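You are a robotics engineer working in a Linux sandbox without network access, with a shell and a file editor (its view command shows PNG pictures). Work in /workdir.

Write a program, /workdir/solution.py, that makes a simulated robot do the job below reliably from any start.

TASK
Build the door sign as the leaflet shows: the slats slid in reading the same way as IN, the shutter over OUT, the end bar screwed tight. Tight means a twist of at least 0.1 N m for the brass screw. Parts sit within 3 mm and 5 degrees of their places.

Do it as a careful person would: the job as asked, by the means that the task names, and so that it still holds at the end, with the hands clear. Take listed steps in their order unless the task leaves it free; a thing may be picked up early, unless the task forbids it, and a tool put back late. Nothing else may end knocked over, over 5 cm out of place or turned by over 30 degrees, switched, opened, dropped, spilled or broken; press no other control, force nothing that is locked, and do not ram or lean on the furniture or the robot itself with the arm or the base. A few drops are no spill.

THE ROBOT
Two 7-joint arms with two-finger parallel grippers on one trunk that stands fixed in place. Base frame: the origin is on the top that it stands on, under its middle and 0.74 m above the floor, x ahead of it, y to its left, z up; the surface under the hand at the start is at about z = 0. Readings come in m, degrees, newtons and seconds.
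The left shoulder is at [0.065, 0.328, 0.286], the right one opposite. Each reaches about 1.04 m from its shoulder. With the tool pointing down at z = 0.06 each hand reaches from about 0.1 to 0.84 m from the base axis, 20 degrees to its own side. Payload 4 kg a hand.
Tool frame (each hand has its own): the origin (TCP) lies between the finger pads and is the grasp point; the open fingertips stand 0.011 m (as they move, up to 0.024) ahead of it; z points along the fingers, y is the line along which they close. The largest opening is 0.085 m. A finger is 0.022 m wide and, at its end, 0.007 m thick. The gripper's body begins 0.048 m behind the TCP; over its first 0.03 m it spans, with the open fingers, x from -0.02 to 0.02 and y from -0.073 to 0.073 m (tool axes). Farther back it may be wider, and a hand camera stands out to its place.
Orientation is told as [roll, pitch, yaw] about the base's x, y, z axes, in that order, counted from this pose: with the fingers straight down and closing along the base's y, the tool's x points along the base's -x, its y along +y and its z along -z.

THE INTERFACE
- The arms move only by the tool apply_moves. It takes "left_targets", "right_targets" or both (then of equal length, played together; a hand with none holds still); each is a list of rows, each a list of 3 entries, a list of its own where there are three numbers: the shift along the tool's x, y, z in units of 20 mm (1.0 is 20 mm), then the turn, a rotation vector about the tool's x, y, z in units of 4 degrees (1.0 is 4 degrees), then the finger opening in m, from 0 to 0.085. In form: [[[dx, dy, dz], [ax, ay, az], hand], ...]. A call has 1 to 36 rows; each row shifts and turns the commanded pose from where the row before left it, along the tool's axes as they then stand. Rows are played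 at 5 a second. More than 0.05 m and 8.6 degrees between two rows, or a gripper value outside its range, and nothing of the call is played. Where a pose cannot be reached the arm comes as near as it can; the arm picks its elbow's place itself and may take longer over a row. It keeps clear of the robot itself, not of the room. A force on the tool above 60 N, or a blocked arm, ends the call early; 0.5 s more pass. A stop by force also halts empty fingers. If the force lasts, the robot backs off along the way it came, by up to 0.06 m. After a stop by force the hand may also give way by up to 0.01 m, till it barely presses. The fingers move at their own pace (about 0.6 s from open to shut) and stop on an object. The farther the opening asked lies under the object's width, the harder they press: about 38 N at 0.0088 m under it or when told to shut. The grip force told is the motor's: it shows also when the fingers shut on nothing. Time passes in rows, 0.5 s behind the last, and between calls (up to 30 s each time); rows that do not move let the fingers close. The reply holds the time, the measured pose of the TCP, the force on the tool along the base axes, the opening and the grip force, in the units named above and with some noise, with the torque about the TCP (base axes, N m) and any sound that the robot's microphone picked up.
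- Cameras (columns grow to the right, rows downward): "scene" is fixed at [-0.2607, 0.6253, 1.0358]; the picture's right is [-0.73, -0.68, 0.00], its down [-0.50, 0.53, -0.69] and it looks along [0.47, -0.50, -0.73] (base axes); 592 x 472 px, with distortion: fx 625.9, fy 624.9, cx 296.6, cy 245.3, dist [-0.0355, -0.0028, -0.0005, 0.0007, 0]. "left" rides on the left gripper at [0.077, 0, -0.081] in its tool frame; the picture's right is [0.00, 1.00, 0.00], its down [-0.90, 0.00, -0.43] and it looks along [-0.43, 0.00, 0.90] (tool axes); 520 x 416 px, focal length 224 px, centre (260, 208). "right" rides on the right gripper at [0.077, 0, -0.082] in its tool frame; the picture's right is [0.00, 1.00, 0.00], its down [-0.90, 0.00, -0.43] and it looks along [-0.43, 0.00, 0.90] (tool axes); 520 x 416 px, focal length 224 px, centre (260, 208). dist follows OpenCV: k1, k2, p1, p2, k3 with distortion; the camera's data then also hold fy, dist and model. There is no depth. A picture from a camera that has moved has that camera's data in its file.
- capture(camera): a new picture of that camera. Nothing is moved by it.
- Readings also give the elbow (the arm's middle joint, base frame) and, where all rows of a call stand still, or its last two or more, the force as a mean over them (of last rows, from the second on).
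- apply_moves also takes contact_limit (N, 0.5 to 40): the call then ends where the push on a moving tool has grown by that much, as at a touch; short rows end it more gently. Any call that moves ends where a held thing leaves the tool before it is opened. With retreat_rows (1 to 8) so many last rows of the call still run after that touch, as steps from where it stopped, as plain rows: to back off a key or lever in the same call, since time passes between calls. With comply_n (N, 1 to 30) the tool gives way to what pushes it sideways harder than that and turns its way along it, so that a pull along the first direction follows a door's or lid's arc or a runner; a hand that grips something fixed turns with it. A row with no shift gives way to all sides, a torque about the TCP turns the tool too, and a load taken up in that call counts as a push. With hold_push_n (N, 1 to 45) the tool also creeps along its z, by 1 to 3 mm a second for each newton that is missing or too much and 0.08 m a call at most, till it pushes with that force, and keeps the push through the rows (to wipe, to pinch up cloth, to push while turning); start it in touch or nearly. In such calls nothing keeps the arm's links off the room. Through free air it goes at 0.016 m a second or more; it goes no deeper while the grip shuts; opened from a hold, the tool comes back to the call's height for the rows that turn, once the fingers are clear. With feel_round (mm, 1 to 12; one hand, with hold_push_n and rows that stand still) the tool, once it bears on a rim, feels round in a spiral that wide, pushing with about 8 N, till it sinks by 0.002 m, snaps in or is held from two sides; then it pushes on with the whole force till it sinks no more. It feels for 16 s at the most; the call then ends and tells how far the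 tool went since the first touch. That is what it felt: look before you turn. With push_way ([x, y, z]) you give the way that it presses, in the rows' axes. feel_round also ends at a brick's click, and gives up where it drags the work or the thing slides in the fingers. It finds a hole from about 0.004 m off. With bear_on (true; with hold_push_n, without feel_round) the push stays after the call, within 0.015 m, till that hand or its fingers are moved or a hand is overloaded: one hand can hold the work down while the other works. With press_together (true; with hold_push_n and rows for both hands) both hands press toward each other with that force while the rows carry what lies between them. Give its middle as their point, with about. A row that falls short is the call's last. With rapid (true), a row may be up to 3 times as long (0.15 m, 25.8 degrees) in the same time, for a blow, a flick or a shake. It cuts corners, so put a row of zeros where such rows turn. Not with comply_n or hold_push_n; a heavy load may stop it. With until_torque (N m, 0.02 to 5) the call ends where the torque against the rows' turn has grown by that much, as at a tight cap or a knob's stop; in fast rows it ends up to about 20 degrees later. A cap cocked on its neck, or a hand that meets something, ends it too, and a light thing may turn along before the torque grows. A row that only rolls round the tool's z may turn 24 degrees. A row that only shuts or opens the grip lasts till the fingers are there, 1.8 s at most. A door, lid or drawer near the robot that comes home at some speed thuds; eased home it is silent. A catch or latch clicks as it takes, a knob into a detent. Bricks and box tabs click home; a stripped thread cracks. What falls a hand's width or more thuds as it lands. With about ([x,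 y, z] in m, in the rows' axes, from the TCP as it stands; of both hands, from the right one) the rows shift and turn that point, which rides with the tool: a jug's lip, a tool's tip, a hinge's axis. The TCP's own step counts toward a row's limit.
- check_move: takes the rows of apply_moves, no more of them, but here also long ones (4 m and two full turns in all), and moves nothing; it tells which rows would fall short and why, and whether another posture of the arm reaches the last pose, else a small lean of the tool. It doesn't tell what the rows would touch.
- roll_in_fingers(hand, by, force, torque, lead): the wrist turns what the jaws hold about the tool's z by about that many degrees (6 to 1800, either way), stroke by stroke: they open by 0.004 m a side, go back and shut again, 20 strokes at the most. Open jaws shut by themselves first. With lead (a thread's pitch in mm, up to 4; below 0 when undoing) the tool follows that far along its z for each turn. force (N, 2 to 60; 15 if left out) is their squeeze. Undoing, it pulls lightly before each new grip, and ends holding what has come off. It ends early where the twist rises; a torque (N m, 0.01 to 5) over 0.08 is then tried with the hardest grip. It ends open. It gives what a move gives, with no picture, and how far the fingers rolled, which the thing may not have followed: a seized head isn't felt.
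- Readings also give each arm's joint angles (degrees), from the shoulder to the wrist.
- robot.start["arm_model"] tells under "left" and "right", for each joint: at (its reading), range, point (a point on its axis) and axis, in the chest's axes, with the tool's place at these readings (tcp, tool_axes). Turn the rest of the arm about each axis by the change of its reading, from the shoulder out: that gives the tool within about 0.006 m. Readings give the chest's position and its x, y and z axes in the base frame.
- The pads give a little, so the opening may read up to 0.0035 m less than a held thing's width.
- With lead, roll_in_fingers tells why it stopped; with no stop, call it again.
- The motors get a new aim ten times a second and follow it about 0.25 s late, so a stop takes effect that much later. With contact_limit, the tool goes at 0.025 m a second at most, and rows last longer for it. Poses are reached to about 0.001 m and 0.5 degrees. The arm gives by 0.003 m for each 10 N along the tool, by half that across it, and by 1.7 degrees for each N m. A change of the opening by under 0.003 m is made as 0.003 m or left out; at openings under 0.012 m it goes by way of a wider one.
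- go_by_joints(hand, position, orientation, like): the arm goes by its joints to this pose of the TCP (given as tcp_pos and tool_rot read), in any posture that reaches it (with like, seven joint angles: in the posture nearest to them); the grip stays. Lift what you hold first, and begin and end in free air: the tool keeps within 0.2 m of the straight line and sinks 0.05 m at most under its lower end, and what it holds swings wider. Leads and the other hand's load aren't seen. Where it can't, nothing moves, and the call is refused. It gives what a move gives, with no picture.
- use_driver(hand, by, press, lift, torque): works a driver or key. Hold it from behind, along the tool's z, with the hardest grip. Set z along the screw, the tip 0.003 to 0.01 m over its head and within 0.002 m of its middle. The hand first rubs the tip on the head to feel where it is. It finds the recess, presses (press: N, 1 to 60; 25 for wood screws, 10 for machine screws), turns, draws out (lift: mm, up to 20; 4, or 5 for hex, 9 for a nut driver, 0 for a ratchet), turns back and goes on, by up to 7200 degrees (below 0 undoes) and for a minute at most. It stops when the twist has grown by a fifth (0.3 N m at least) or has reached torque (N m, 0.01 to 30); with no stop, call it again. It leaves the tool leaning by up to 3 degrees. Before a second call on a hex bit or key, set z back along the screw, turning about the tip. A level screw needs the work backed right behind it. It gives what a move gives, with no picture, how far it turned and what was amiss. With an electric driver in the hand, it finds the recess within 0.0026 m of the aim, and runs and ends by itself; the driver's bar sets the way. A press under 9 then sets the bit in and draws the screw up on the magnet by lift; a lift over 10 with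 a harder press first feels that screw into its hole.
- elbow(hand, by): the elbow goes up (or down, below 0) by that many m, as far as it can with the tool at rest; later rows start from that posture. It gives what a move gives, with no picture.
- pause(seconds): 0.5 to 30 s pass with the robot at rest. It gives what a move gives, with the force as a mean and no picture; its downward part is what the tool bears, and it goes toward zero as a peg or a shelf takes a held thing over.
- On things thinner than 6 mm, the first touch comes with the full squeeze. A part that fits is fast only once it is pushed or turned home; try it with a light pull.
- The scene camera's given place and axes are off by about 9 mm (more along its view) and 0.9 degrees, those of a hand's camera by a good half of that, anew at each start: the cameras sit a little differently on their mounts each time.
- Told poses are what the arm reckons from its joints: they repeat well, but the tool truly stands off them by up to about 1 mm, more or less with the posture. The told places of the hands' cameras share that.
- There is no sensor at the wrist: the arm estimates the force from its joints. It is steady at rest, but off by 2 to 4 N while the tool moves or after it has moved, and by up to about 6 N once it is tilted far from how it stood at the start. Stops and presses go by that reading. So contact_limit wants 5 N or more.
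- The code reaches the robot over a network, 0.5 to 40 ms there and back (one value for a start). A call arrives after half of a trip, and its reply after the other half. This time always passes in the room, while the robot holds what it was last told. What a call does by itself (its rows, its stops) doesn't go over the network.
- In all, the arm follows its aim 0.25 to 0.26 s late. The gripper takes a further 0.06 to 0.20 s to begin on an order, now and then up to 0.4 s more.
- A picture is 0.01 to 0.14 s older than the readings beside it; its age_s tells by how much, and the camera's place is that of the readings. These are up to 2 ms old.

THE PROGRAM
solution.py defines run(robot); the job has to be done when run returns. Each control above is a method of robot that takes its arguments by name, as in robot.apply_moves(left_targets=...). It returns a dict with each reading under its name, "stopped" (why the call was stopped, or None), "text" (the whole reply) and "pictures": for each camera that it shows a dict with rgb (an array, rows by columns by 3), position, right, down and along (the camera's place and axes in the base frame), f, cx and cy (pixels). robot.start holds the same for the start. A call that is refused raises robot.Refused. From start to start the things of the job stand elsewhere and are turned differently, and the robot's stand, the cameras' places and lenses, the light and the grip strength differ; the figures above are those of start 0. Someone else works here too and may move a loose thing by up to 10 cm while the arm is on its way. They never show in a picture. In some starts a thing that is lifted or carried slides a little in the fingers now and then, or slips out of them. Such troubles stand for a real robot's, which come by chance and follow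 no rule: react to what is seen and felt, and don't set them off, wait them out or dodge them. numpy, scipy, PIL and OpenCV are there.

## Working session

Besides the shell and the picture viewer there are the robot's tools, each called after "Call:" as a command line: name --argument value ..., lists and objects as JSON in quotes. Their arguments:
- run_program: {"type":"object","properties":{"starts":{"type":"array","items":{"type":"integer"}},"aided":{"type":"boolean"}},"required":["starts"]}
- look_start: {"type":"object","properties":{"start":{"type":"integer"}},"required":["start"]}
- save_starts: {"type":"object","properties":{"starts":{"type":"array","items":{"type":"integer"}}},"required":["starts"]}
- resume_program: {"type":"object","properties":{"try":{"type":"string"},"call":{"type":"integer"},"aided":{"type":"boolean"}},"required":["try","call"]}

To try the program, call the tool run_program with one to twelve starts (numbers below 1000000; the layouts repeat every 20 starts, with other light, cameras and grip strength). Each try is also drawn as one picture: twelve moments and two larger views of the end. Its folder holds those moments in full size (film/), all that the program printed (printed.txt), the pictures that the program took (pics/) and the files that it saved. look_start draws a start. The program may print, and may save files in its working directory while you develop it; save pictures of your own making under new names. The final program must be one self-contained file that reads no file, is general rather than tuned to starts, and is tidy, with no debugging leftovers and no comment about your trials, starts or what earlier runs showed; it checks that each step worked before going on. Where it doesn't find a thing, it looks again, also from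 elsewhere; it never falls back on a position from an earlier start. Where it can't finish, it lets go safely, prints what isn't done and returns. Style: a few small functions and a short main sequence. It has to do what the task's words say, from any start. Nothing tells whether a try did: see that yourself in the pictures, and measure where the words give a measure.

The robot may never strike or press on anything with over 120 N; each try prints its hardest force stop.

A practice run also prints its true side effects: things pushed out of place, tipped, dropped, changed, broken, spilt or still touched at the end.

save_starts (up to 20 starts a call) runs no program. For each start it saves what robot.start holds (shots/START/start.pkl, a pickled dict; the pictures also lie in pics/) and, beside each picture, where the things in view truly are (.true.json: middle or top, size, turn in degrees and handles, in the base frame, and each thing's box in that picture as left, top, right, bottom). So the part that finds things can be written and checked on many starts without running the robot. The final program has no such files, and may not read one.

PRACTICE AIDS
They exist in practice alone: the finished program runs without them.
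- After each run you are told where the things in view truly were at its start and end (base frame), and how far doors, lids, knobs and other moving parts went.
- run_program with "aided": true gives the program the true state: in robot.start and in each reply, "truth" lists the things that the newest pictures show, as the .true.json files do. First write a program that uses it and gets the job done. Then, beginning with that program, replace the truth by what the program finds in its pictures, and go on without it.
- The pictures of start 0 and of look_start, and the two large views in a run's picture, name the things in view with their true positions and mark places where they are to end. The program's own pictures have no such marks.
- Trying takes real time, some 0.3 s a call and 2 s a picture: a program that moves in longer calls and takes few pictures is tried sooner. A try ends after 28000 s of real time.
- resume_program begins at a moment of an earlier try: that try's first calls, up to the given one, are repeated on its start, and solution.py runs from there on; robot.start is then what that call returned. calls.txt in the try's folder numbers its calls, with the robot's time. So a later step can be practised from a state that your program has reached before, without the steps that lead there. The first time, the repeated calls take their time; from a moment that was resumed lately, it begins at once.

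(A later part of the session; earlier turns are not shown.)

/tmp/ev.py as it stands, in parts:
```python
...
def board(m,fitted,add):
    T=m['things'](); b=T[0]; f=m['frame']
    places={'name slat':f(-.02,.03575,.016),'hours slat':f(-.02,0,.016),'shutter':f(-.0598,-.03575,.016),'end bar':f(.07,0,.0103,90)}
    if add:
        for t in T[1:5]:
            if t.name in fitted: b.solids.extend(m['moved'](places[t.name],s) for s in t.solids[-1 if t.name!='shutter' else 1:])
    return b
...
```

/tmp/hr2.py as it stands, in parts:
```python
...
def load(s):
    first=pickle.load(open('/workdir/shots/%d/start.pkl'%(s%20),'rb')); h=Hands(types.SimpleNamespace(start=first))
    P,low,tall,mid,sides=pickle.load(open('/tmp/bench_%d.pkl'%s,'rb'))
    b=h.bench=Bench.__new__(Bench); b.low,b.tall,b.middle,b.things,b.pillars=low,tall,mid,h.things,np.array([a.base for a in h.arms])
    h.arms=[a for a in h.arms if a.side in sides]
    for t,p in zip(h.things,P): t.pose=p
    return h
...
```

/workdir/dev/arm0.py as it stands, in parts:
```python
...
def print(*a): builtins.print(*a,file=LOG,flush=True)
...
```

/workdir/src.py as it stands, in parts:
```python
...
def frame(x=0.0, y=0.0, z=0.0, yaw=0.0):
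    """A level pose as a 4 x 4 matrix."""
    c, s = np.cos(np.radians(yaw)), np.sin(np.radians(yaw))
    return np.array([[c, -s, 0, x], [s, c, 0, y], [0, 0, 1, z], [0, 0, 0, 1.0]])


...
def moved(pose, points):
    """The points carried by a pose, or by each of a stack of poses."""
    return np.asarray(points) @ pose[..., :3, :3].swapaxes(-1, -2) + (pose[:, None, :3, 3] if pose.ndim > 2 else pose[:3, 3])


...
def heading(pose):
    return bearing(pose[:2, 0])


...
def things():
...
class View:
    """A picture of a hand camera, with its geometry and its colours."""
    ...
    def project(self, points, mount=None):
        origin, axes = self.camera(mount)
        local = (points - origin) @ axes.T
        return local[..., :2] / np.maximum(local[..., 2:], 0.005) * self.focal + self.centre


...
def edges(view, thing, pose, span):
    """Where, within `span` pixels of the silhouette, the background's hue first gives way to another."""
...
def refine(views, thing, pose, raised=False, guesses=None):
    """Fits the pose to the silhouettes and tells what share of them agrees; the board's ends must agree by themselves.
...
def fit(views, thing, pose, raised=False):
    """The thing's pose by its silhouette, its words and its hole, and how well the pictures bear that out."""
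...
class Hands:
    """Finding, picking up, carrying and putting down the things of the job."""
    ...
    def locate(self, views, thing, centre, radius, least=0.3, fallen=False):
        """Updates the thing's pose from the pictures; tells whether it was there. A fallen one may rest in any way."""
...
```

Call:
run_program --starts '[222,225,228,231,232,233,234,236,239,242,247,250]' --aided false

```text
start 222: the program ran to its end; ended at 1111 s after 658 calls; force stops 0; side effects: none; picture: runs/079_start222/film.png
truly, at the start (base frame, m): door sign board middle [0.196, 0.098, 0.012], turned 43.0 degrees; name slat middle [0.377, -0.029, 0.006], turned -132.0 degrees; hours slat middle [0.328, 0.067, 0.006], turned -146.0 degrees; shutter middle [0.08, -0.117, 0.011], turned -76.0 degrees; end bar middle [0.204, -0.158, 0.008], turned -121.0 degrees; brass screw middle [0.008, -0.08, 0.004], turned 68.0 degrees; leaflet middle [0.425, -0.185, 0.133], turned -135.0 degrees; cross screwdriver middle [0.351, 0.273, 0.015], turned 121.0 degrees; letter c middle [0.525, 0.183, 0.008], turned -149.0 degrees; letter e middle [0.575, 0.245, 0.008], turned -129.0 degrees; letter i middle [0.637, 0.296, 0.008], turned -155.0 degrees; letter a middle [0.688, 0.358, 0.008], turned -125.0 degrees; name board middle [0.621, 0.482, 0.013], turned -135.0 degrees; screw holder middle [0.129, -0.179, 0.009], turned -135.0 degrees; letter m middle [0.75, 0.409, 0.008], turned -140.0 degrees; insulating tape middle [0.757, 0.106, 0.01], turned 45.0 degrees
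truly, at the end (base frame, m): door sign board middle [0.174, 0.17, 0.012], turned -29.0 degrees; name slat middle [0.174, 0.212, 0.022], turned -29.0 degrees; hours slat middle [0.157, 0.18, 0.022], turned -29.0 degrees; shutter middle [0.104, 0.168, 0.027], turned 151.0 degrees; end bar middle [0.236, 0.137, 0.018], turned -29.0 degrees; brass screw middle [0.236, 0.137, 0.017], turned -65.0 degrees; mug middle [0.17, -0.467, 0.048], turned 85.0 degrees; screw holder middle [0.129, -0.179, 0.009], turned -135.0 degrees

start 225: the program ran to its end; ended at 1234 s after 795 calls; force stops 0; side effects: none; picture: runs/079_start225/film.png
truly, at the start (base frame, m): door sign board middle [0.158, -0.128, 0.012], turned -79.0 degrees; name slat middle [0.373, 0.074, 0.006], turned -101.0 degrees; hours slat middle [0.189, 0.079, 0.006], turned -46.0 degrees; shutter middle [0.356, -0.141, 0.011], turned -113.0 degrees; end bar middle [0.428, -0.329, 0.008], turned 137.0 degrees; brass screw middle [0.222, -0.299, 0.004], turned 21.0 degrees; leaflet middle [0.568, 0.035, 0.133], turned -93.0 degrees; mug middle [0.6, -0.41, 0.048], turned 130.0 degrees; screw holder middle [0.368, -0.235, 0.009], turned -90.0 degrees; cross screwdriver middle [0.221, 0.203, 0.015], turned 174.0 degrees; light switch rocker middle [0.686, -0.4, 0.553], turned to 7.0 degrees (shut -7.0, open 7.0)
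truly, at the end (base frame, m): door sign board middle [0.188, -0.074, 0.012], turned 3.0 degrees; name slat middle [0.166, -0.039, 0.022], turned 3.0 degrees; hours slat middle [0.168, -0.075, 0.022], turned 3.0 degrees; shutter middle [0.13, -0.113, 0.027], turned -177.0 degrees; name board middle [0.248, 0.58, 0.013], turned -90.0 degrees; letter a middle [0.383, 0.54, 0.008], turned -80.0 degrees; letter i middle [0.391, 0.46, 0.008], turned -110.0 degrees; letter e middle [0.383, 0.38, 0.008], turned -84.0 degrees; cross screwdriver middle [0.223, 0.203, 0.015], turned 172.0 degrees
truly, parts that move: light switch rocker turns from -7 (shut) to 7 (open) degrees: 7 at the start, 7 to 7 on the way, 7 at the end

start 228: the program ran to its end; ended at 930 s after 560 calls; force stops 0; side effects: none; picture: runs/079_start228/film.png
truly, at the start (base frame, m): door sign board middle [0.237, 0.114, 0.012], turned -44.0 degrees; name slat middle [0.489, 0.054, 0.006], turned 87.0 degrees; hours slat middle [0.431, 0.213, 0.006], turned -93.0 degrees; shutter middle [0.178, -0.135, 0.011], turned 107.0 degrees; end bar middle [0.327, -0.24, 0.008], turned -143.0 degrees; brass screw middle [0.404, -0.043, 0.004], turned -77.0 degrees; letter c middle [0.441, 0.401, 0.008], turned -104.0 degrees; cross screwdriver middle [0.268, 0.346, 0.015], turned -145.0 degrees; letter e middle [0.433, 0.48, 0.008], turned -84.0 degrees; screw holder middle [0.418, -0.135, 0.009], turned -90.0 degrees; leaflet middle [0.636, 0.096, 0.133], turned -90.0 degrees; letter i middle [0.441, 0.56, 0.008], turned -110.0 degrees; insulating tape middle [0.66, 0.51, 0.01], turned 90.0 degrees; letter a middle [0.433, 0.64, 0.008], turned -80.0 degrees
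truly, at the end (base frame, m): door sign board middle [0.238, 0.125, 0.012], turned -54.0 degrees; name slat middle [0.255, 0.162, 0.022], turned -54.0 degrees; hours slat middle [0.226, 0.14, 0.022], turned -54.0 degrees; shutter middle [0.173, 0.152, 0.027], turned 126.0 degrees; end bar middle [0.279, 0.068, 0.018], turned -54.0 degrees; brass screw middle [0.279, 0.068, 0.017], turned 175.0 degrees; cross screwdriver middle [0.269, 0.346, 0.015], turned -146.0 degrees; name board middle [0.298, 0.68, 0.013], turned -90.0 degrees

start 231: the program ran to its end; ended at 964 s after 572 calls; force stops 0; side effects: none; picture: runs/079_start231/film.png
truly, at the start (base frame, m): door sign board middle [0.243, 0.131, 0.012], turned -104.0 degrees; name slat middle [0.462, 0.13, 0.006], turned -86.0 degrees; hours slat middle [0.373, 0.165, 0.006], turned -99.0 degrees; shutter middle [0.307, -0.108, 0.011], turned -82.0 degrees; end bar middle [0.336, -0.227, 0.008], turned 145.0 degrees; brass screw middle [0.543, -0.194, 0.004], turned 66.0 degrees; cross screwdriver middle [0.381, 0.303, 0.015], turned 178.0 degrees; screw holder middle [0.418, -0.135, 0.009], turned -90.0 degrees; letter c middle [0.441, 0.401, 0.008], turned -104.0 degrees; leaflet middle [0.623, 0.075, 0.133], turned -92.0 degrees; letter e middle [0.433, 0.48, 0.008], turned -84.0 degrees; letter i middle [0.441, 0.56, 0.008], turned -110.0 degrees; mug middle [0.65, -0.31, 0.048], turned 130.0 degrees; insulating tape middle [0.66, 0.51, 0.01], turned 90.0 degrees; letter a middle [0.433, 0.64, 0.008], turned -80.0 degrees
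truly, at the end (base frame, m): door sign board middle [0.264, 0.129, 0.012], turned -120.0 degrees; name slat middle [0.305, 0.129, 0.022], turned -120.0 degrees; hours slat middle [0.273, 0.145, 0.022], turned -120.0 degrees; shutter middle [0.262, 0.2, 0.027], turned -120.0 degrees; end bar middle [0.229, 0.068, 0.018], turned -120.0 degrees; brass screw middle [0.229, 0.069, 0.017], turned 129.0 degrees; name board middle [0.298, 0.68, 0.013], turned -90.0 degrees

start 232: the program ran to its end; ended at 1028 s after 604 calls; force stops 0; side effects: none; picture: runs/079_start232/film.png
truly, at the start (base frame, m): door sign board middle [0.255, 0.072, 0.012], turned -72.0 degrees; name slat middle [0.454, 0.183, 0.006], turned 94.0 degrees; hours slat middle [0.395, 0.161, 0.006], turned -91.0 degrees; shutter middle [0.281, -0.16, 0.011], turned 117.0 degrees; end bar middle [0.429, 0.006, 0.008], turned 80.0 degrees; brass screw middle [0.367, -0.085, 0.004], turned 143.0 degrees; leaflet middle [0.628, 0.069, 0.133], turned -90.0 degrees; screw holder middle [0.418, -0.135, 0.009], turned -90.0 degrees; letter c middle [0.441, 0.401, 0.008], turned -104.0 degrees; letter e middle [0.433, 0.48, 0.008], turned -84.0 degrees; mug middle [0.65, -0.31, 0.048], turned 130.0 degrees; cross screwdriver middle [0.241, 0.289, 0.015], turned -156.0 degrees; letter i middle [0.441, 0.56, 0.008], turned -110.0 degrees; insulating tape middle [0.66, 0.51, 0.01], turned 90.0 degrees; letter a middle [0.433, 0.64, 0.008], turned -80.0 degrees
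truly, at the end (base frame, m): door sign board middle [0.263, 0.078, 0.012], turned -80.0 degrees; name slat middle [0.295, 0.102, 0.022], turned -79.0 degrees; hours slat middle [0.259, 0.096, 0.022], turned -79.0 degrees; shutter middle [0.216, 0.13, 0.027], turned 101.0 degrees; end bar middle [0.275, 0.008, 0.018], turned 100.0 degrees; brass screw middle [0.275, 0.009, 0.017], turned -145.0 degrees; cross screwdriver middle [0.241, 0.289, 0.015], turned -157.0 degrees; name board middle [0.298, 0.68, 0.013], turned -90.0 degrees

start 233: the program ran to its end; ended at 995 s after 610 calls; force stops 0; side effects: none; picture: runs/079_start233/film.png
truly, at the start (base frame, m): door sign board middle [0.28, 0.14, 0.012], turned -88.0 degrees; name slat middle [0.485, 0.167, 0.006], turned 100.0 degrees; hours slat middle [0.41, 0.181, 0.006], turned -95.0 degrees; shutter middle [0.262, -0.028, 0.011], turned 26.0 degrees; end bar middle [0.427, 0.033, 0.008], turned -78.0 degrees; brass screw middle [0.416, -0.038, 0.004], turned 159.0 degrees; letter c middle [0.441, 0.401, 0.008], turned -104.0 degrees; letter e middle [0.433, 0.48, 0.008], turned -84.0 degrees; letter i middle [0.441, 0.56, 0.008], turned -110.0 degrees; insulating tape middle [0.66, 0.51, 0.01], turned 90.0 degrees; cross screwdriver middle [0.312, 0.301, 0.015], turned 177.0 degrees; letter a middle [0.433, 0.64, 0.008], turned -80.0 degrees; screw holder middle [0.418, -0.135, 0.009], turned -90.0 degrees; leaflet middle [0.632, 0.07, 0.133], turned -90.0 degrees; steel parts dish middle [0.64, 0.68, 0.021], turned 90.0 degrees; letter m middle [0.441, 0.72, 0.008], turned -95.0 degrees
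truly, at the end (base frame, m): door sign board middle [0.209, 0.159, 0.012], turned -110.0 degrees; name slat middle [0.249, 0.165, 0.022], turned -110.0 degrees; hours slat middle [0.216, 0.178, 0.022], turned -110.0 degrees; shutter middle [0.196, 0.229, 0.027], turned 70.0 degrees; end bar middle [0.185, 0.093, 0.018], turned -111.0 degrees; brass screw middle [0.184, 0.094, 0.017], turned 173.0 degrees; name board middle [0.298, 0.68, 0.013], turned -90.0 degrees; cross screwdriver middle [0.312, 0.299, 0.015], turned 176.0 degrees

start 234: the program ran to its end; ended at 1260 s after 791 calls; force stops 0; side effects: none; picture: runs/079_start234/film.png
truly, at the start (base frame, m): door sign board middle [0.191, 0.093, 0.012], turned 99.0 degrees; name slat middle [0.459, 0.156, 0.006], turned -87.0 degrees; hours slat middle [0.318, 0.07, 0.006], turned -102.0 degrees; shutter middle [0.313, -0.092, 0.011], turned 178.0 degrees; end bar middle [0.398, -0.004, 0.008], turned -8.0 degrees; brass screw middle [0.475, -0.069, 0.004], turned -26.0 degrees; leaflet middle [0.609, -0.01, 0.133], turned -87.0 degrees; screw holder middle [0.418, -0.135, 0.009], turned -90.0 degrees; mug middle [0.65, -0.31, 0.048], turned 130.0 degrees; letter c middle [0.441, 0.401, 0.008], turned -104.0 degrees; cross screwdriver middle [0.221, 0.342, 0.015], turned -148.0 degrees; letter e middle [0.433, 0.48, 0.008], turned -84.0 degrees; letter i middle [0.441, 0.56, 0.008], turned -110.0 degrees
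truly, at the end (base frame, m): door sign board middle [0.141, 0.113, 0.012], turned 17.0 degrees; name slat middle [0.111, 0.141, 0.022], turned 17.0 degrees; hours slat middle [0.122, 0.107, 0.022], turned 17.0 degrees; shutter middle [0.094, 0.061, 0.027], turned 17.0 degrees; end bar middle [0.208, 0.134, 0.018], turned 17.0 degrees; brass screw middle [0.208, 0.133, 0.017], turned 129.0 degrees; name board middle [0.298, 0.68, 0.013], turned -90.0 degrees
Stopped: the screwdriver is not back in its place. Not done: put the screwdriver back

start 236: the program ran to its end; ended at 956 s after 540 calls; force stops 0; side effects: none; picture: runs/079_start236/film.png
truly, at the start (base frame, m): door sign board middle [0.262, 0.093, 0.012], turned 89.0 degrees; name slat middle [0.435, -0.072, 0.006], turned -45.0 degrees; hours slat middle [0.39, 0.181, 0.006], turned -76.0 degrees; shutter middle [0.31, -0.319, 0.011], turned -63.0 degrees; end bar middle [0.291, -0.16, 0.008], turned 134.0 degrees; brass screw middle [0.267, -0.048, 0.004], turned -94.0 degrees; leaflet middle [0.631, 0.031, 0.133], turned -89.0 degrees; screw holder middle [0.418, -0.185, 0.009], turned -90.0 degrees; letter c middle [0.441, 0.351, 0.008], turned -104.0 degrees; letter e middle [0.433, 0.43, 0.008], turned -84.0 degrees; cross screwdriver middle [0.264, 0.299, 0.015], turned -179.0 degrees; letter i middle [0.441, 0.51, 0.008], turned -110.0 degrees; insulating tape middle [0.66, 0.46, 0.01], turned 90.0 degrees; letter a middle [0.433, 0.59, 0.008], turned -80.0 degrees; mug middle [0.65, -0.36, 0.048], turned 130.0 degrees
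truly, at the end (base frame, m): door sign board middle [0.214, 0.144, 0.012], turned 17.0 degrees; name slat middle [0.184, 0.172, 0.022], turned 17.0 degrees; hours slat middle [0.195, 0.137, 0.022], turned 17.0 degrees; shutter middle [0.167, 0.091, 0.027], turned -163.0 degrees; end bar middle [0.281, 0.164, 0.018], turned -163.0 degrees; brass screw middle [0.281, 0.164, 0.017], turned 67.0 degrees; name board middle [0.298, 0.63, 0.013], turned -90.0 degrees; cross screwdriver middle [0.264, 0.298, 0.015], turned -179.0 degrees

start 239: the program ran to its end; ended at 937 s after 552 calls; force stops 0; side effects: none; picture: runs/079_start239/film.png
truly, at the start (base frame, m): door sign board middle [0.234, 0.022, 0.012], turned -92.0 degrees; name slat middle [0.456, 0.109, 0.006], turned -88.0 degrees; hours slat middle [0.35, 0.034, 0.006], turned -88.0 degrees; shutter middle [0.446, -0.14, 0.011], turned 61.0 degrees; end bar middle [0.198, -0.135, 0.008], turned -94.0 degrees; brass screw middle [0.501, -0.05, 0.004], turned -46.0 degrees; screw holder middle [0.418, -0.235, 0.009], turned -90.0 degrees; letter c middle [0.441, 0.301, 0.008], turned -104.0 degrees; leaflet middle [0.632, -0.03, 0.133], turned -90.0 degrees; cross screwdriver middle [0.244, 0.227, 0.015], turned 155.0 degrees; letter e middle [0.433, 0.38, 0.008], turned -84.0 degrees; letter i middle [0.441, 0.46, 0.008], turned -110.0 degrees; mug middle [0.65, -0.41, 0.048], turned 130.0 degrees
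truly, at the end (base frame, m): door sign board middle [0.221, 0.033, 0.012], turned -70.0 degrees; name slat middle [0.247, 0.064, 0.022], turned -70.0 degrees; hours slat middle [0.214, 0.051, 0.022], turned -70.0 degrees; shutter middle [0.166, 0.077, 0.027], turned 110.0 degrees; end bar middle [0.245, -0.033, 0.018], turned -70.0 degrees; brass screw middle [0.245, -0.033, 0.017], turned -170.0 degrees; name board middle [0.298, 0.58, 0.013], turned -90.0 degrees; cross screwdriver middle [0.243, 0.227, 0.015], turned 155.0 degrees

start 242: the program ran to its end; ended at 1118 s after 658 calls; force stops 0; side effects: none; picture: runs/079_start242/film.png
truly, at the start (base frame, m): door sign board middle [0.196, 0.098, 0.012], turned 43.0 degrees; name slat middle [0.377, -0.029, 0.006], turned -132.0 degrees; hours slat middle [0.328, 0.067, 0.006], turned -146.0 degrees; shutter middle [0.08, -0.117, 0.011], turned -76.0 degrees; end bar middle [0.204, -0.158, 0.008], turned -121.0 degrees; brass screw middle [0.008, -0.08, 0.004], turned 68.0 degrees; leaflet middle [0.425, -0.185, 0.133], turned -135.0 degrees; cross screwdriver middle [0.351, 0.273, 0.015], turned 121.0 degrees; letter c middle [0.525, 0.183, 0.008], turned -149.0 degrees; letter e middle [0.575, 0.245, 0.008], turned -129.0 degrees; letter i middle [0.637, 0.296, 0.008], turned -155.0 degrees; screw holder middle [0.129, -0.179, 0.009], turned -135.0 degrees
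truly, at the end (base frame, m): door sign board middle [0.135, 0.139, 0.012], turned -12.0 degrees; name slat middle [0.123, 0.178, 0.022], turned -12.0 degrees; hours slat middle [0.115, 0.143, 0.022], turned -12.0 degrees; shutter middle [0.069, 0.116, 0.027], turned 168.0 degrees; end bar middle [0.203, 0.124, 0.018], turned 168.0 degrees; brass screw middle [0.204, 0.125, 0.017], turned -83.0 degrees; mug middle [0.17, -0.467, 0.048], turned 85.0 degrees; screw holder middle [0.129, -0.179, 0.009], turned -135.0 degrees

start 247: the program ran to its end; ended at 954 s after 603 calls; force stops 0; side effects: none; picture: runs/079_start247/film.png
truly, at the start (base frame, m): door sign board middle [0.194, 0.005, 0.012], turned -113.0 degrees; name slat middle [0.408, 0.035, 0.006], turned -92.0 degrees; hours slat middle [0.355, -0.053, 0.006], turned -90.0 degrees; shutter middle [0.463, -0.299, 0.011], turned -94.0 degrees; end bar middle [0.159, -0.2, 0.008], turned 15.0 degrees; brass screw middle [0.329, -0.178, 0.004], turned 157.0 degrees; leaflet middle [0.582, -0.03, 0.133], turned -90.0 degrees; screw holder middle [0.368, -0.235, 0.009], turned -90.0 degrees; mug middle [0.6, -0.41, 0.048], turned 130.0 degrees; letter c middle [0.391, 0.301, 0.008], turned -104.0 degrees; cross screwdriver middle [0.231, 0.215, 0.015], turned 158.0 degrees; insulating tape middle [0.61, 0.41, 0.01], turned 90.0 degrees; letter e middle [0.383, 0.38, 0.008], turned -84.0 degrees
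truly, at the end (base frame, m): door sign board middle [0.213, 0.032, 0.012], turned -81.0 degrees; name slat middle [0.245, 0.057, 0.022], turned -81.0 degrees; hours slat middle [0.21, 0.05, 0.022], turned -80.0 degrees; shutter middle [0.167, 0.085, 0.027], turned 99.0 degrees; end bar middle [0.224, -0.037, 0.018], turned 99.0 degrees; brass screw middle [0.225, -0.037, 0.017], turned -143.0 degrees; name board middle [0.248, 0.58, 0.013], turned -90.0 degrees; letter a middle [0.383, 0.54, 0.008], turned -80.0 degrees; letter i middle [0.391, 0.46, 0.008], turned -110.0 degrees; cross screwdriver middle [0.23, 0.214, 0.015], turned 157.0 degrees; letter e middle [0.383, 0.38, 0.008], turned -84.0 degrees

start 250: the program ran to its end; ended at 1049 s after 673 calls; force stops 0; side effects: none; picture: runs/079_start250/film.png
truly, at the start (base frame, m): door sign board middle [0.216, 0.128, 0.012], turned 91.0 degrees; name slat middle [0.435, 0.146, 0.006], turned -86.0 degrees; hours slat middle [0.37, 0.138, 0.006], turned -84.0 degrees; shutter middle [0.269, -0.05, 0.011], turned -139.0 degrees; end bar middle [0.385, -0.08, 0.008], turned 98.0 degrees; brass screw middle [0.423, 0.009, 0.004], turned -145.0 degrees; cross screwdriver middle [0.32, 0.297, 0.015], turned 179.0 degrees; letter c middle [0.391, 0.401, 0.008], turned -104.0 degrees; letter e middle [0.383, 0.48, 0.008], turned -84.0 degrees; leaflet middle [0.582, 0.07, 0.133], turned -90.0 degrees; screw holder middle [0.368, -0.135, 0.009], turned -90.0 degrees; letter i middle [0.391, 0.56, 0.008], turned -110.0 degrees; insulating tape middle [0.61, 0.51, 0.01], turned 90.0 degrees; mug middle [0.6, -0.31, 0.048], turned 130.0 degrees; letter a middle [0.383, 0.64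, 0.008], turned -80.0 degrees
truly, at the end (base frame, m): door sign board middle [0.189, 0.099, 0.012], turned 19.0 degrees; name slat middle [0.158, 0.126, 0.022], turned 19.0 degrees; hours slat middle [0.17, 0.092, 0.022], turned 20.0 degrees; shutter middle [0.144, 0.045, 0.027], turned -161.0 degrees; end bar middle [0.255, 0.122, 0.018], turned -161.0 degrees; brass screw middle [0.255, 0.122, 0.017], turned -114.0 degrees; name board middle [0.248, 0.68, 0.013], turned -90.0 degrees; letter e middle [0.383, 0.48, 0.008], turned -84.0 degrees; letter i middle [0.391, 0.56, 0.008], turned -110.0 degrees; cross screwdriver middle [0.32, 0.297, 0.015], turned 179.0 degrees; letter c middle [0.391, 0.401, 0.008], turned -104.0 degrees; letter a middle [0.383, 0.64, 0.008], turned -80.0 degrees
```

```bash
cd /workdir; tail -75 runs/079_start234/calls.txt | cut -c1-160 | awk '{printf "%s | ", $0} END {print ""}'; python3 - <<'E'
import cv2,glob,numpy as np,os
fs=sorted(glob.glob('runs/079_start234/pics/*.png'),key=lambda f:int(os.path.basename(f).split('_')[0]))[-24:]
ims=[]
for f in fs:
    im=cv2.imread(f); im=cv2.resize(im,(338,270)); cv2.putText(im,os.path.basename(f),(5,20),0,0.6,(0,255,255),2); ims.append(im)
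cv2.imwrite('/tmp/m.png',np.vstack([np.hstack(ims[i:i+6]) for i in range(0,len(ims),6)]))
E
```

```text
717 1167.7 s apply_moves | 718 1168.7 s apply_moves | 719 1168.7 s capture | 720 1173.1 s apply_moves | 721 1174.0 s apply_moves | 722 1174.0 s capture | 723 1175.6 s apply_moves | 724 1175.6 s capture | 725 1177.7 s apply_moves | 726 1179.3 s apply_moves | 727 1180.2 s apply_moves | 728 1181.8 s apply_moves | 729 1183.9 s apply_moves | 730 1184.9 s apply_moves | 731 1185.8 s apply_moves | 732 1185.8 s capture | 733 1188.0 s apply_moves | 734 1188.9 s apply_moves | 735 1189.8 s apply_moves | 736 1189.9 s capture | 737 1192.0 s apply_moves | 738 1192.8 s apply_moves | 739 1193.7 s apply_moves | 740 1193.8 s capture | 741 1198.3 s apply_moves | 742 1199.2 s apply_moves | 743 1199.3 s capture | 744 1200.7 s apply_moves | 745 1200.8 s capture | 746 1202.8 s apply_moves | 747 1204.4 s apply_moves | 748 1205.4 s apply_moves | 749 1206.9 s apply_moves | 750 1209.0 s apply_moves | 751 1210.0 s apply_moves | 752 1210.9 s apply_moves | 753 1211.0 s capture | 754 1213.1 s apply_moves | 755 1214.0 s apply_moves | 756 1215.0 s apply_moves | 757 1215.0 s capture | 758 1217.2 s apply_moves | 759 1217.9 s apply_moves | 760 1218.8 s apply_moves | 761 1218.9 s capture | 762 1223.5 s apply_moves | 763 1224.3 s apply_moves | 764 1224.3 s capture | 765 1225.8 s apply_moves | 766 1225.9 s capture | 767 1227.9 s apply_moves | 768 1229.0 s apply_moves | 769 1230.0 s apply_moves | 770 1231.5 s apply_moves | 771 1233.8 s apply_moves | 772 1234.7 s apply_moves | 773 1235.6 s apply_moves | 774 1235.7 s capture | 775 1237.8 s apply_moves | 776 1238.8 s apply_moves | 777 1239.7 s apply_moves | 778 1239.7 s capture | 779 1241.9 s apply_moves | 780 1242.6 s apply_moves | 781 1243.5 s apply_moves | 782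 1243.6 s capture | 783 1247.4 s apply_moves | 784 1249.0 s apply_moves | 785 1250.3 s apply_moves | 786 1251.8 s apply_moves | 787 1254.0 s apply_moves | 788 1256.1 s apply_moves | 789 1257.0 s apply_moves | 790 1258.0 s apply_moves | 791 1259.5 s apply_moves | 
```

View /tmp/m.png

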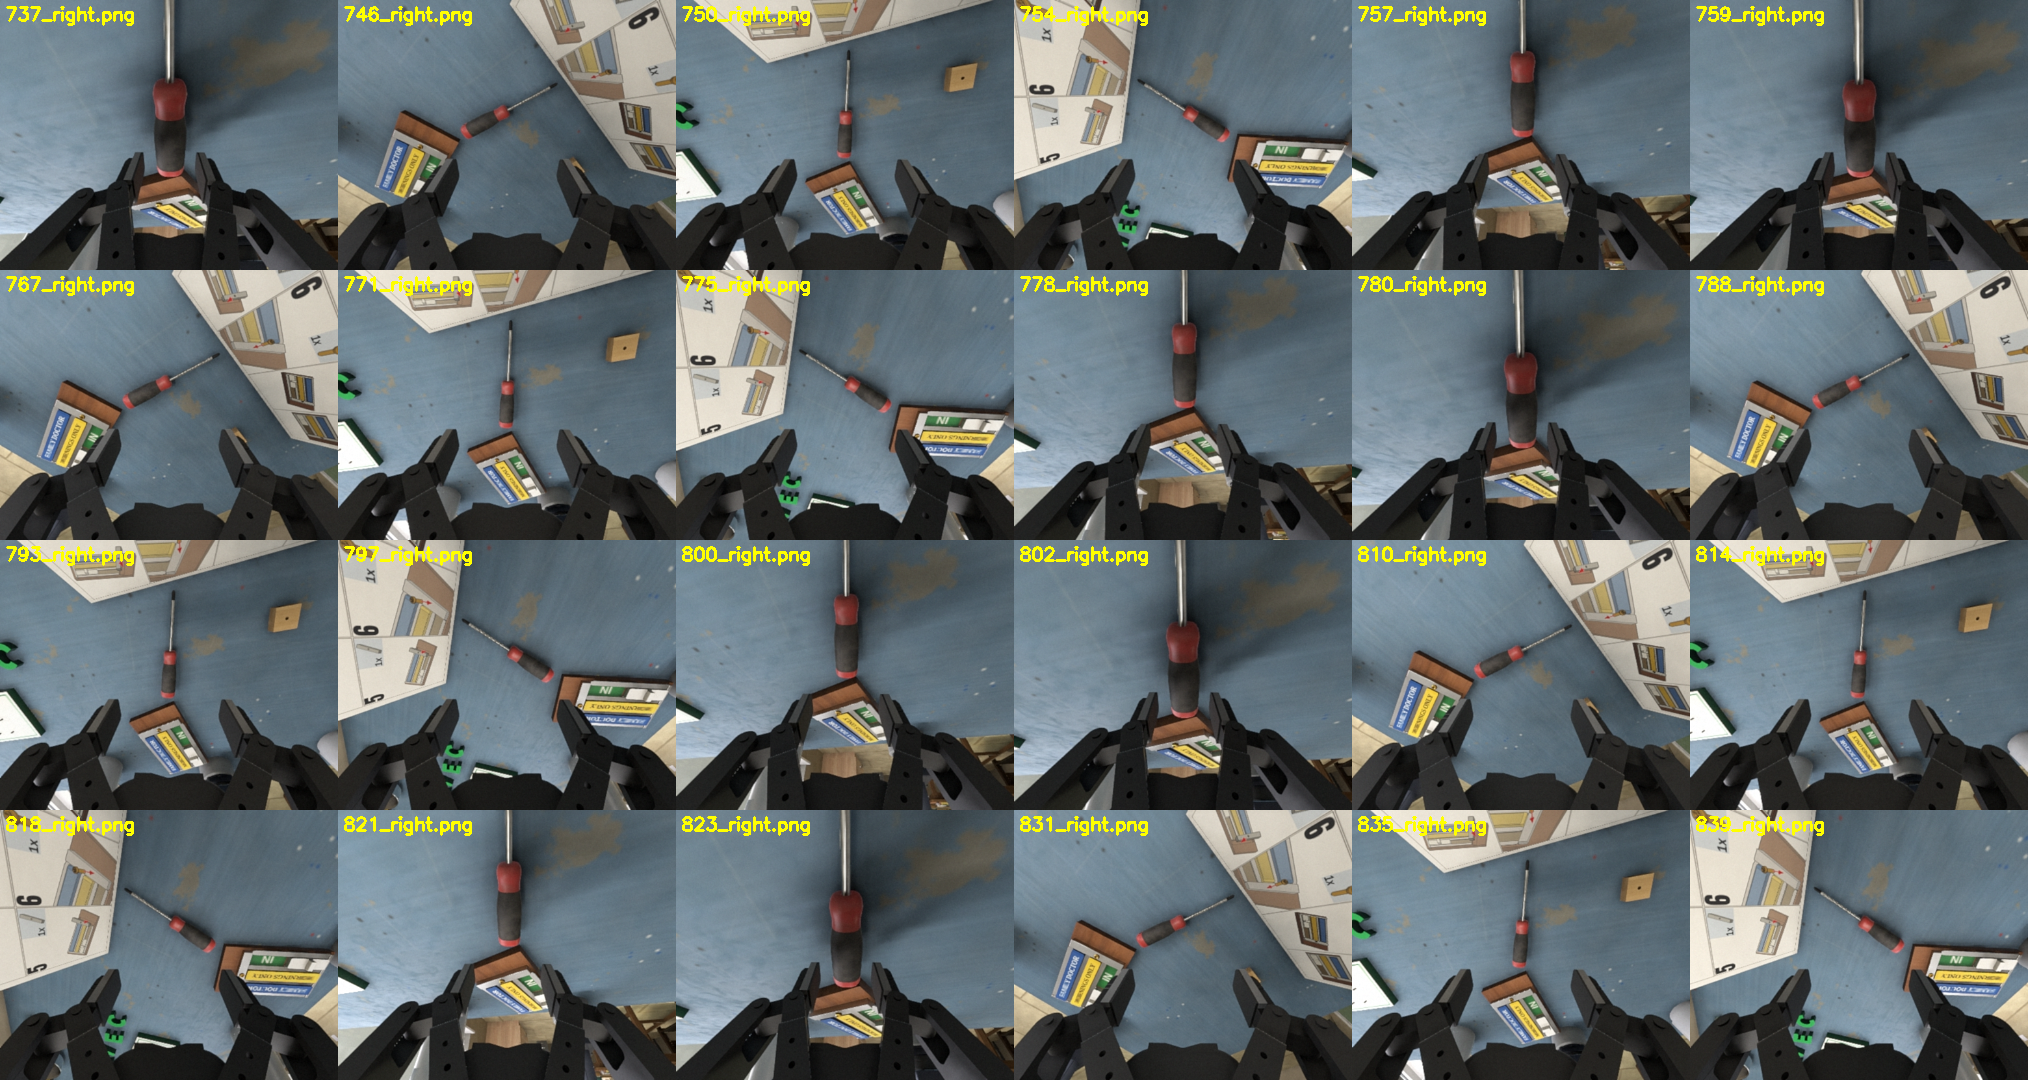

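View /workdir/runs/079_start234/film.png

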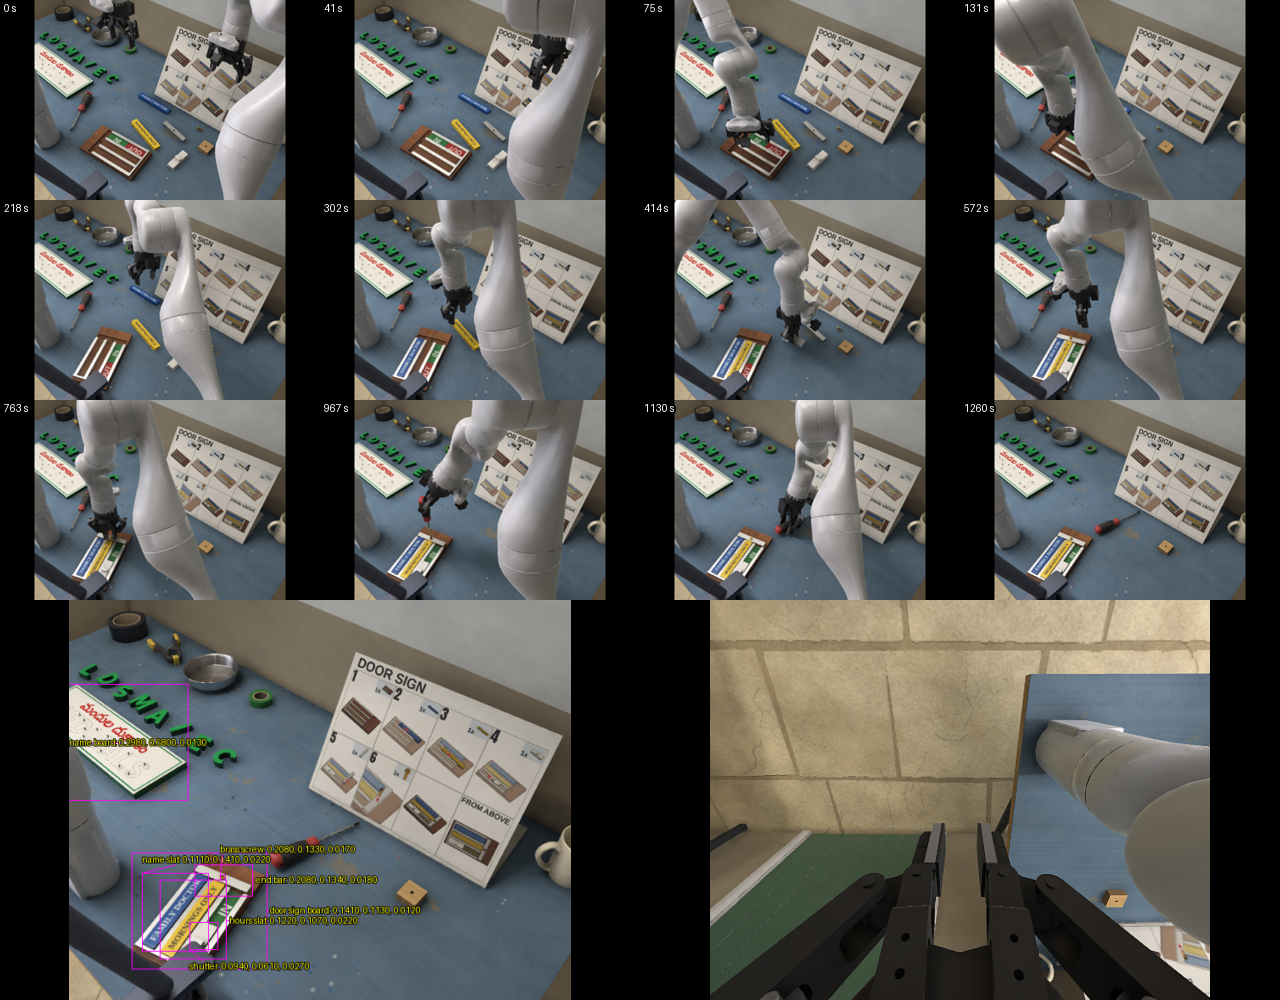

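```bash
cd /workdir; cat > /tmp/rep234.py <<'E'
import sys,json,glob,numpy as np,cv2,types
sys.path.insert(0,'/workdir')
import src as S
from PIL import Image
d='/workdir/runs/079_start234/pics/'
def pic(n):
    j=json.load(open(d+n+'.json')); j={k:(np.array(v) if isinstance(v,list) else v) for k,v in j.items()}; j['rgb']=np.array(Image.open(d+n+'.png').convert('RGB')); return j
T=np.array([[0,1,0],[-0.9,0,-0.43],[-0.43,0,0.9]]); T=T/np.linalg.norm(T,axis=1,keepdims=True)
def view(arm,n,w):
    p=pic(n); A=np.array([p['right'],p['down'],p['along']])
    R=A.T@T; pose=np.eye(4); pose[:3,:3]=R; pose[:3,3]=p['position']-R@[0.077,0,-0.082]
    arm.pose=pose; arm.lever=A@(p['position']-pose[:3,3]); arm.width=w
    return S.View(arm,p)
arm=types.SimpleNamespace(width=0.085,load=None,mount=np.zeros(6))
H=S.Hands.__new__(S.Hands); H.things=S.things(); H.board=H.things[0]; H.bench=None
import os
names=sorted([os.path.basename(f)[:-4] for f in glob.glob(d+'*_right.png')],key=lambda n:int(n.split('_')[0]))
cal=names[4:9]; print(cal)
H.board.pose=S.frame(0.191,0.093,0,99)
views=[view(arm,n,0.085) for n in cal]
found,g=zip(*[(H.locate([v],H.board,H.board.pose[:2,3],0.15,0.05),H.board.pose) for v in views])
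pose,share=S.refine(views,H.board,g[2],guesses=g); print(found,share,np.round(arm.mount*1000,1))
H.board.pose=S.frame(0.141,0.113,0,17)
drv=H.things[6]
vs=[view(arm,n+'_right',0.085) for n in ('810','814','818')]
print(H.locate(vs,drv,np.array([0.35,0.05]),0.25,0.22,True),np.round(drv.pose[:3,3],4),S.heading(drv.pose))
out=[]
for n,w in (('821',0.06),('823',0.0468),('802',0.0468),('780',0.0468)):
    v=view(arm,n+'_right',w)
    if w>0.05: H.locate([v],drv,drv.pose[:2,3],0.13)
    pose,share=S.fit([v],drv,drv.pose); print(n,np.round(pose[:3,3],4),round(S.heading(pose),1),round(share,2))
    if share>0.3: drv.pose=pose
    pts,nor,seen=S.edges(v,drv,pose,2); px=v.project(S.moved(pose,pts)); gap=(px*nor).sum(1)-seen
    im=cv2.resize(v.picture[...,::-1],None,fx=2,fy=2).copy()
    for p,gp in zip(px,gap): cv2.circle(im,(int(p[0]*2+1),int(p[1]*2+1)),1,(0,0,255) if np.isnan(gp) else (0,255,0) if abs(gp)<1 else (0,255,255),-1)
    print('  n',len(gap),'nan',np.isnan(gap).mean().round(2),'within1',(abs(gap)<1).mean().round(2),'within2',(abs(gap)<2).mean().round(2))
    out.append(im[:640,340:700])
cv2.imwrite('/tmp/m.png',np.hstack(out))
E
python3 /tmp/rep234.py
```

```text
['086_right', '093_right', '098_right', '106_right', '111_right']
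(True, True, True, True, True) 0.9806403574087863 [ 0.6  1.8 -7.8  2.7 11.6  0.9]
True [0.3936 0.0742 0.    ] -13.959890443988376
821 [0.3967 0.0729 0.    ] -14.4 0.73
  n 195 nan 0.01 within1 0.52 within2 0.85
823 [0.3981 0.0728 0.    ] -14.2 0.68
  n 225 nan 0.07 within1 0.4 within2 0.79
802 [0.3979 0.0728 0.    ] -13.4 0.69
  n 225 nan 0.07 within1 0.43 within2 0.81
780 [0.3979 0.073  0.    ] -13.1 0.69
  n 226 nan 0.07 within1 0.44 within2 0.8
```

View /tmp/m.png

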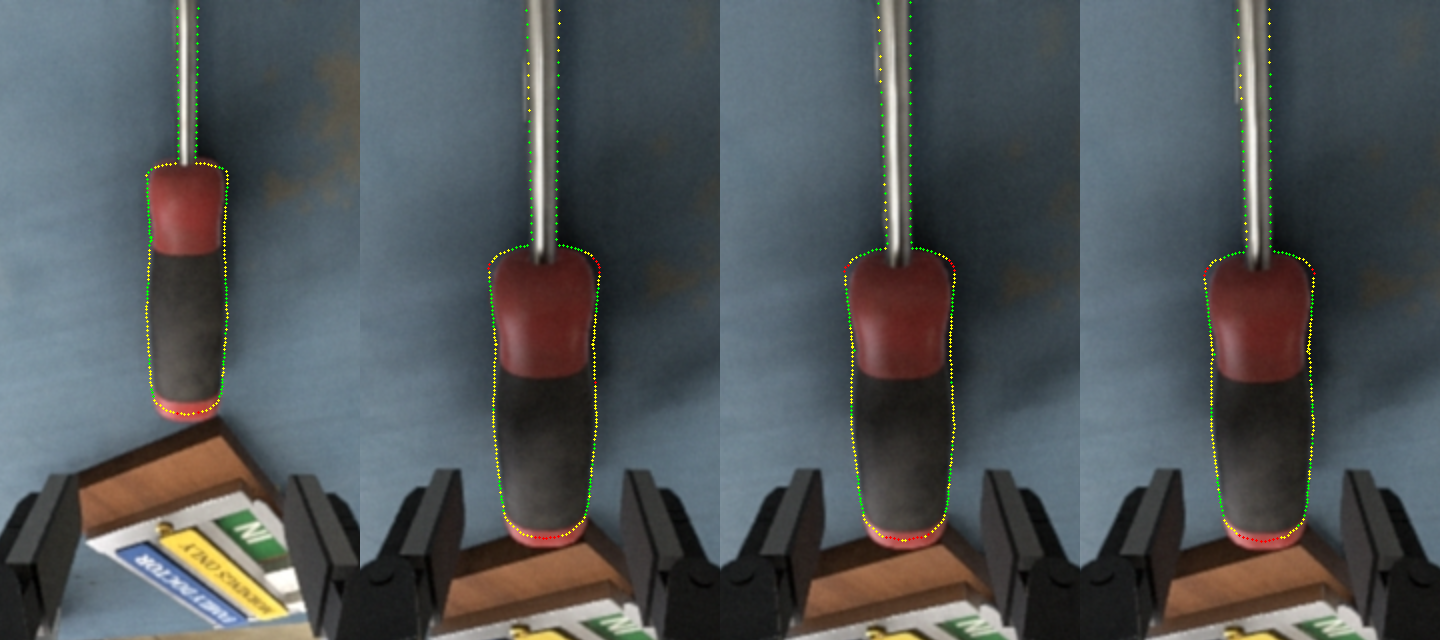

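```bash
cd /workdir; ls runs/077_start207 | head; grep -n -i "screwdriver" runs/077_start207/log.txt | head -20; cat dev/log.py | head -70
```

```text
calls.txt
film
film.png
joints.txt
log.txt
pics
printed.txt
solution.py
views.pkl
31:  88  135   locate  [16] screwdriver [0.194, 0.005] 0.55 0.24 -> True (231.3,214.7,0.0,156.9)
306: 561  938  tighten  screwdriver
307: 561  938   bring  screwdriver  None
308: 561  938    shift  screwdriver [664]  -> [1.352,R,(-45.0,0.0,27.5,0.0),(148.0,211.3,0.0,180.0)] 
309: 561  938    pick  R screwdriver (-45.0,0.0,27.5,0.0)
311: 583  970     locate  [v583] screwdriver [0.231, 0.215] 0.13 -> True (233.4,213.5,0.0,157.9)
312: 583  970     confirm  v583 screwdriver -> True s0.69 (233.4,213.5,0.0,157.9)
313: 585  972      confirm  v585 screwdriver -> True s0.70 (233.4,213.6,0.0,157.9)
314: 588  976      confirm  v588 screwdriver -> True s0.48 (228.9,215.5,0.0,157.8)
315: 588  976     close_on  R screwdriver (-45.0,0.0,27.5,0.0) -> True w33.2 f31.9
320: 590  979      find  screwdriver
322: 603  992       locate  [v595,v599,v603] screwdriver [0.274, 0.196] 0.25 0.22 True -> True (237.9,216.1,0.0,160.8)
325: 603  992   bring  screwdriver  None
326: 603  992    shift  screwdriver [669]  -> [0.9481,R,(-45.0,0.0,27.5,0.0),(147.7,212.1,0.0,180.0)] 
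327: 603  992    pick  R screwdriver (-45.0,0.0,27.5,0.0)
328: 608 1002     locate  [v608] screwdriver [0.238, 0.216] 0.13 -> True (239.1,215.7,0.0,161.3)
329: 608 1002     confirm  v608 screwdriver -> True s0.66 (239.1,215.7,0.0,161.3)
330: 610 1003      confirm  v610 screwdriver -> True s0.62 (238.4,216.0,0.0,161.4)
331: 613 1007      confirm  v613 screwdriver -> True s0.47 (234.9,217.7,0.0,161.9)
332: 613 1007     close_on  R screwdriver (-45.0,0.0,27.5,0.0) -> True w33.2 f32.0


import builtins, pickle, time, traceback
import types as _types
_J = open('joints.txt', 'w'); _ARMS = []
_L = open('log.txt', 'w'); _T = {}; _N = [0]; _D = [0]; _V = []; _H = []; _NOW = [0]
_NAMES = {'board': 'door sign board', 'screw': 'brass screw', 'screwdriver': 'cross screwdriver'}
def log(*a): builtins.print('%4d %4.0f' % (_N[0], _NOW[0]), ' ' * _D[0], *a, file=_L, flush=True)
def _p(p): return '(%.1f,%.1f,%.1f,%.1f%s)' % (*p[:3, 3] * 1e3, heading(p), ' p%.0f' % np.degrees(np.arcsin(p[2, 0])) if abs(p[2, 0]) > .02 else '')
def _s(x):
    if isinstance(x, (Thing,)): return x.name
    if isinstance(x, Arm): return x.side[0].upper()
    if isinstance(x, View): return 'v%d' % x.n
    if isinstance(x, Hands): return ''
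    if isinstance(x, np.ndarray): return _p(x) if x.shape == (4, 4) else '' if x.size > 20 else str(np.round(x, 3).tolist())
    if isinstance(x, (float, np.floating)): return '%.4g' % x
    if isinstance(x, (list, tuple)): return '[' + ','.join(map(_s, x)) + ']' if len(x) < 5 else '[%d]' % len(x)
    return '' if callable(x) else str(x)
def _true(th):
    t = _T.get(_NAMES.get(th.name, th.name))
    if t: return frame(*t['centre'], t['yaw'] + (90 if th.name == 'end bar' else 0))
def _err(th):
    T = _true(th)
    if T is None or th.pose is None: return '' if th.pose is None else _p(th.pose)
    d = np.linalg.inv(th.pose @ frame(.011 * (th.top < .005))) @ T
    return _p(th.pose) + ' true' + _p(d) + (' standing' if th.top > .02 else ' facedown' if th.face_down else '') + ' tilt%s' % _T[_NAMES.get(th.name, th.name)].get('tilt')
def _wrap(owner, name, enter=True, extra=None):
    f = getattr(owner, name) if owner else globals()[name]
    def g(*a, **k):
        head = name + ' ' + ' '.join(_s(x) for x in a)
        if enter: log(head)
        _D[0] += 1
        try: r = f(*a, **k)
        finally: _D[0] -= 1
        if r is not None or extra: log(name if enter else head, '->', _s(r), extra(*a) if extra else '')
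        return r
    setattr(owner, name, g) if owner else globals().__setitem__(name, g)
def _inboard():
    B = _true(_H[0].board)
    return '' if B is None else ' '.join(th.name[:2] + _p(np.linalg.inv(frame(*B[:2, 3], 0, heading(B))) @ _true(th)) for th in _H[0].things[1:] if _true(th) is not None and np.linalg.norm((_true(th) - B)[:2, 3]) < .17)
def _tru(arm):
    r = arm.reply; s = ' Fz%.0f Mz%.2f tip%.1f' % (r[arm.side + '_ft_force'][2], r[arm.side + '_moment'][2], (arm.pose @ arm.held @ DRIVER_LYING)[2, 3] * 1e3)
    if 'brass screw' not in _T: return s
    B = _T['door sign board']; S = _T['brass screw']; D = _T['cross screwdriver']
    return s + ' screw %.0f z%.0f foot %.0f' % (wrap(S['yaw'] - B['yaw']), S['centre'][2] * 1e3, D['foot_top_z'][0] * 1e3)
def _heldtrue(h, arm, v):
    T = _true(arm.load); P = arm.pose @ arm.held
    return (_s([screw_length(v) * 1e3, screw_length(arm.reference) * 1e3]) if arm.load.name == 'screw' else '') + str(np.round(creep(arm.reference, v, arm.load, arm.held), 2).tolist()) + ('' if T is None else ' true' + _p(np.linalg.inv(P) @ T) + ' tilt %s' % _T[_NAMES.get(arm.load.name, arm.load.name)].get('tilt'))
_wrap(Hands, 'close_on', False, lambda h, a, *r: 'w%.1f f%.1f' % (a.width * 1e3, a.reply[a.side + '_gripper_force']))
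for _n in ('survey', 'find', 'pick', 'carry', 'lay', 'turn_over', 'bring', 'feel', 'clear_lane', 'shove'): _wrap(Hands, _n)
_wrap(Hands, 'inspect', False, lambda *a: _inboard())
_wrap(Hands, 'calibrate', True, lambda h, a: _s(a.mount * 1e3) + _err(h.board))
_wrap(Hands, 'locate', False, lambda h, v, th, *a: _err(th))
_wrap(Hands, 'confirm', False, lambda h, v, th: 's%.2f ' % _SH[-1] + _err(th))
_wrap(Hands, 'follow', False, lambda h, v: 's%.2f ' % max(_SH[-8:]) + _err(h.board) + (_tru(v[0].arm) if v[0].arm.load is h.things[6] else ''))
_wrap(Hands, 'steady', False, _heldtrue)
_wrap(Hands, 'shift', False)
_wrap(Arm, 'untangle', False, lambda a: a.side)
_anchor = Arm.anchor
def _anchor2(a):
    q = a.reply[a.side + '_joint angles']
    if abs(q[2]) > 45 or q[5] < 0: log('posture', a.side, np.round(q).astype(int).tolist())
    _anchor(a)
Arm.anchor = _anchor2
_pa = Hands.put_aside
def _pa2(h, arm, *a):
    if arm.load: log('put_aside', arm.load.name)
    return _pa(h, arm, *a)
Hands.put_aside = _pa2
_route = Bench.route
```

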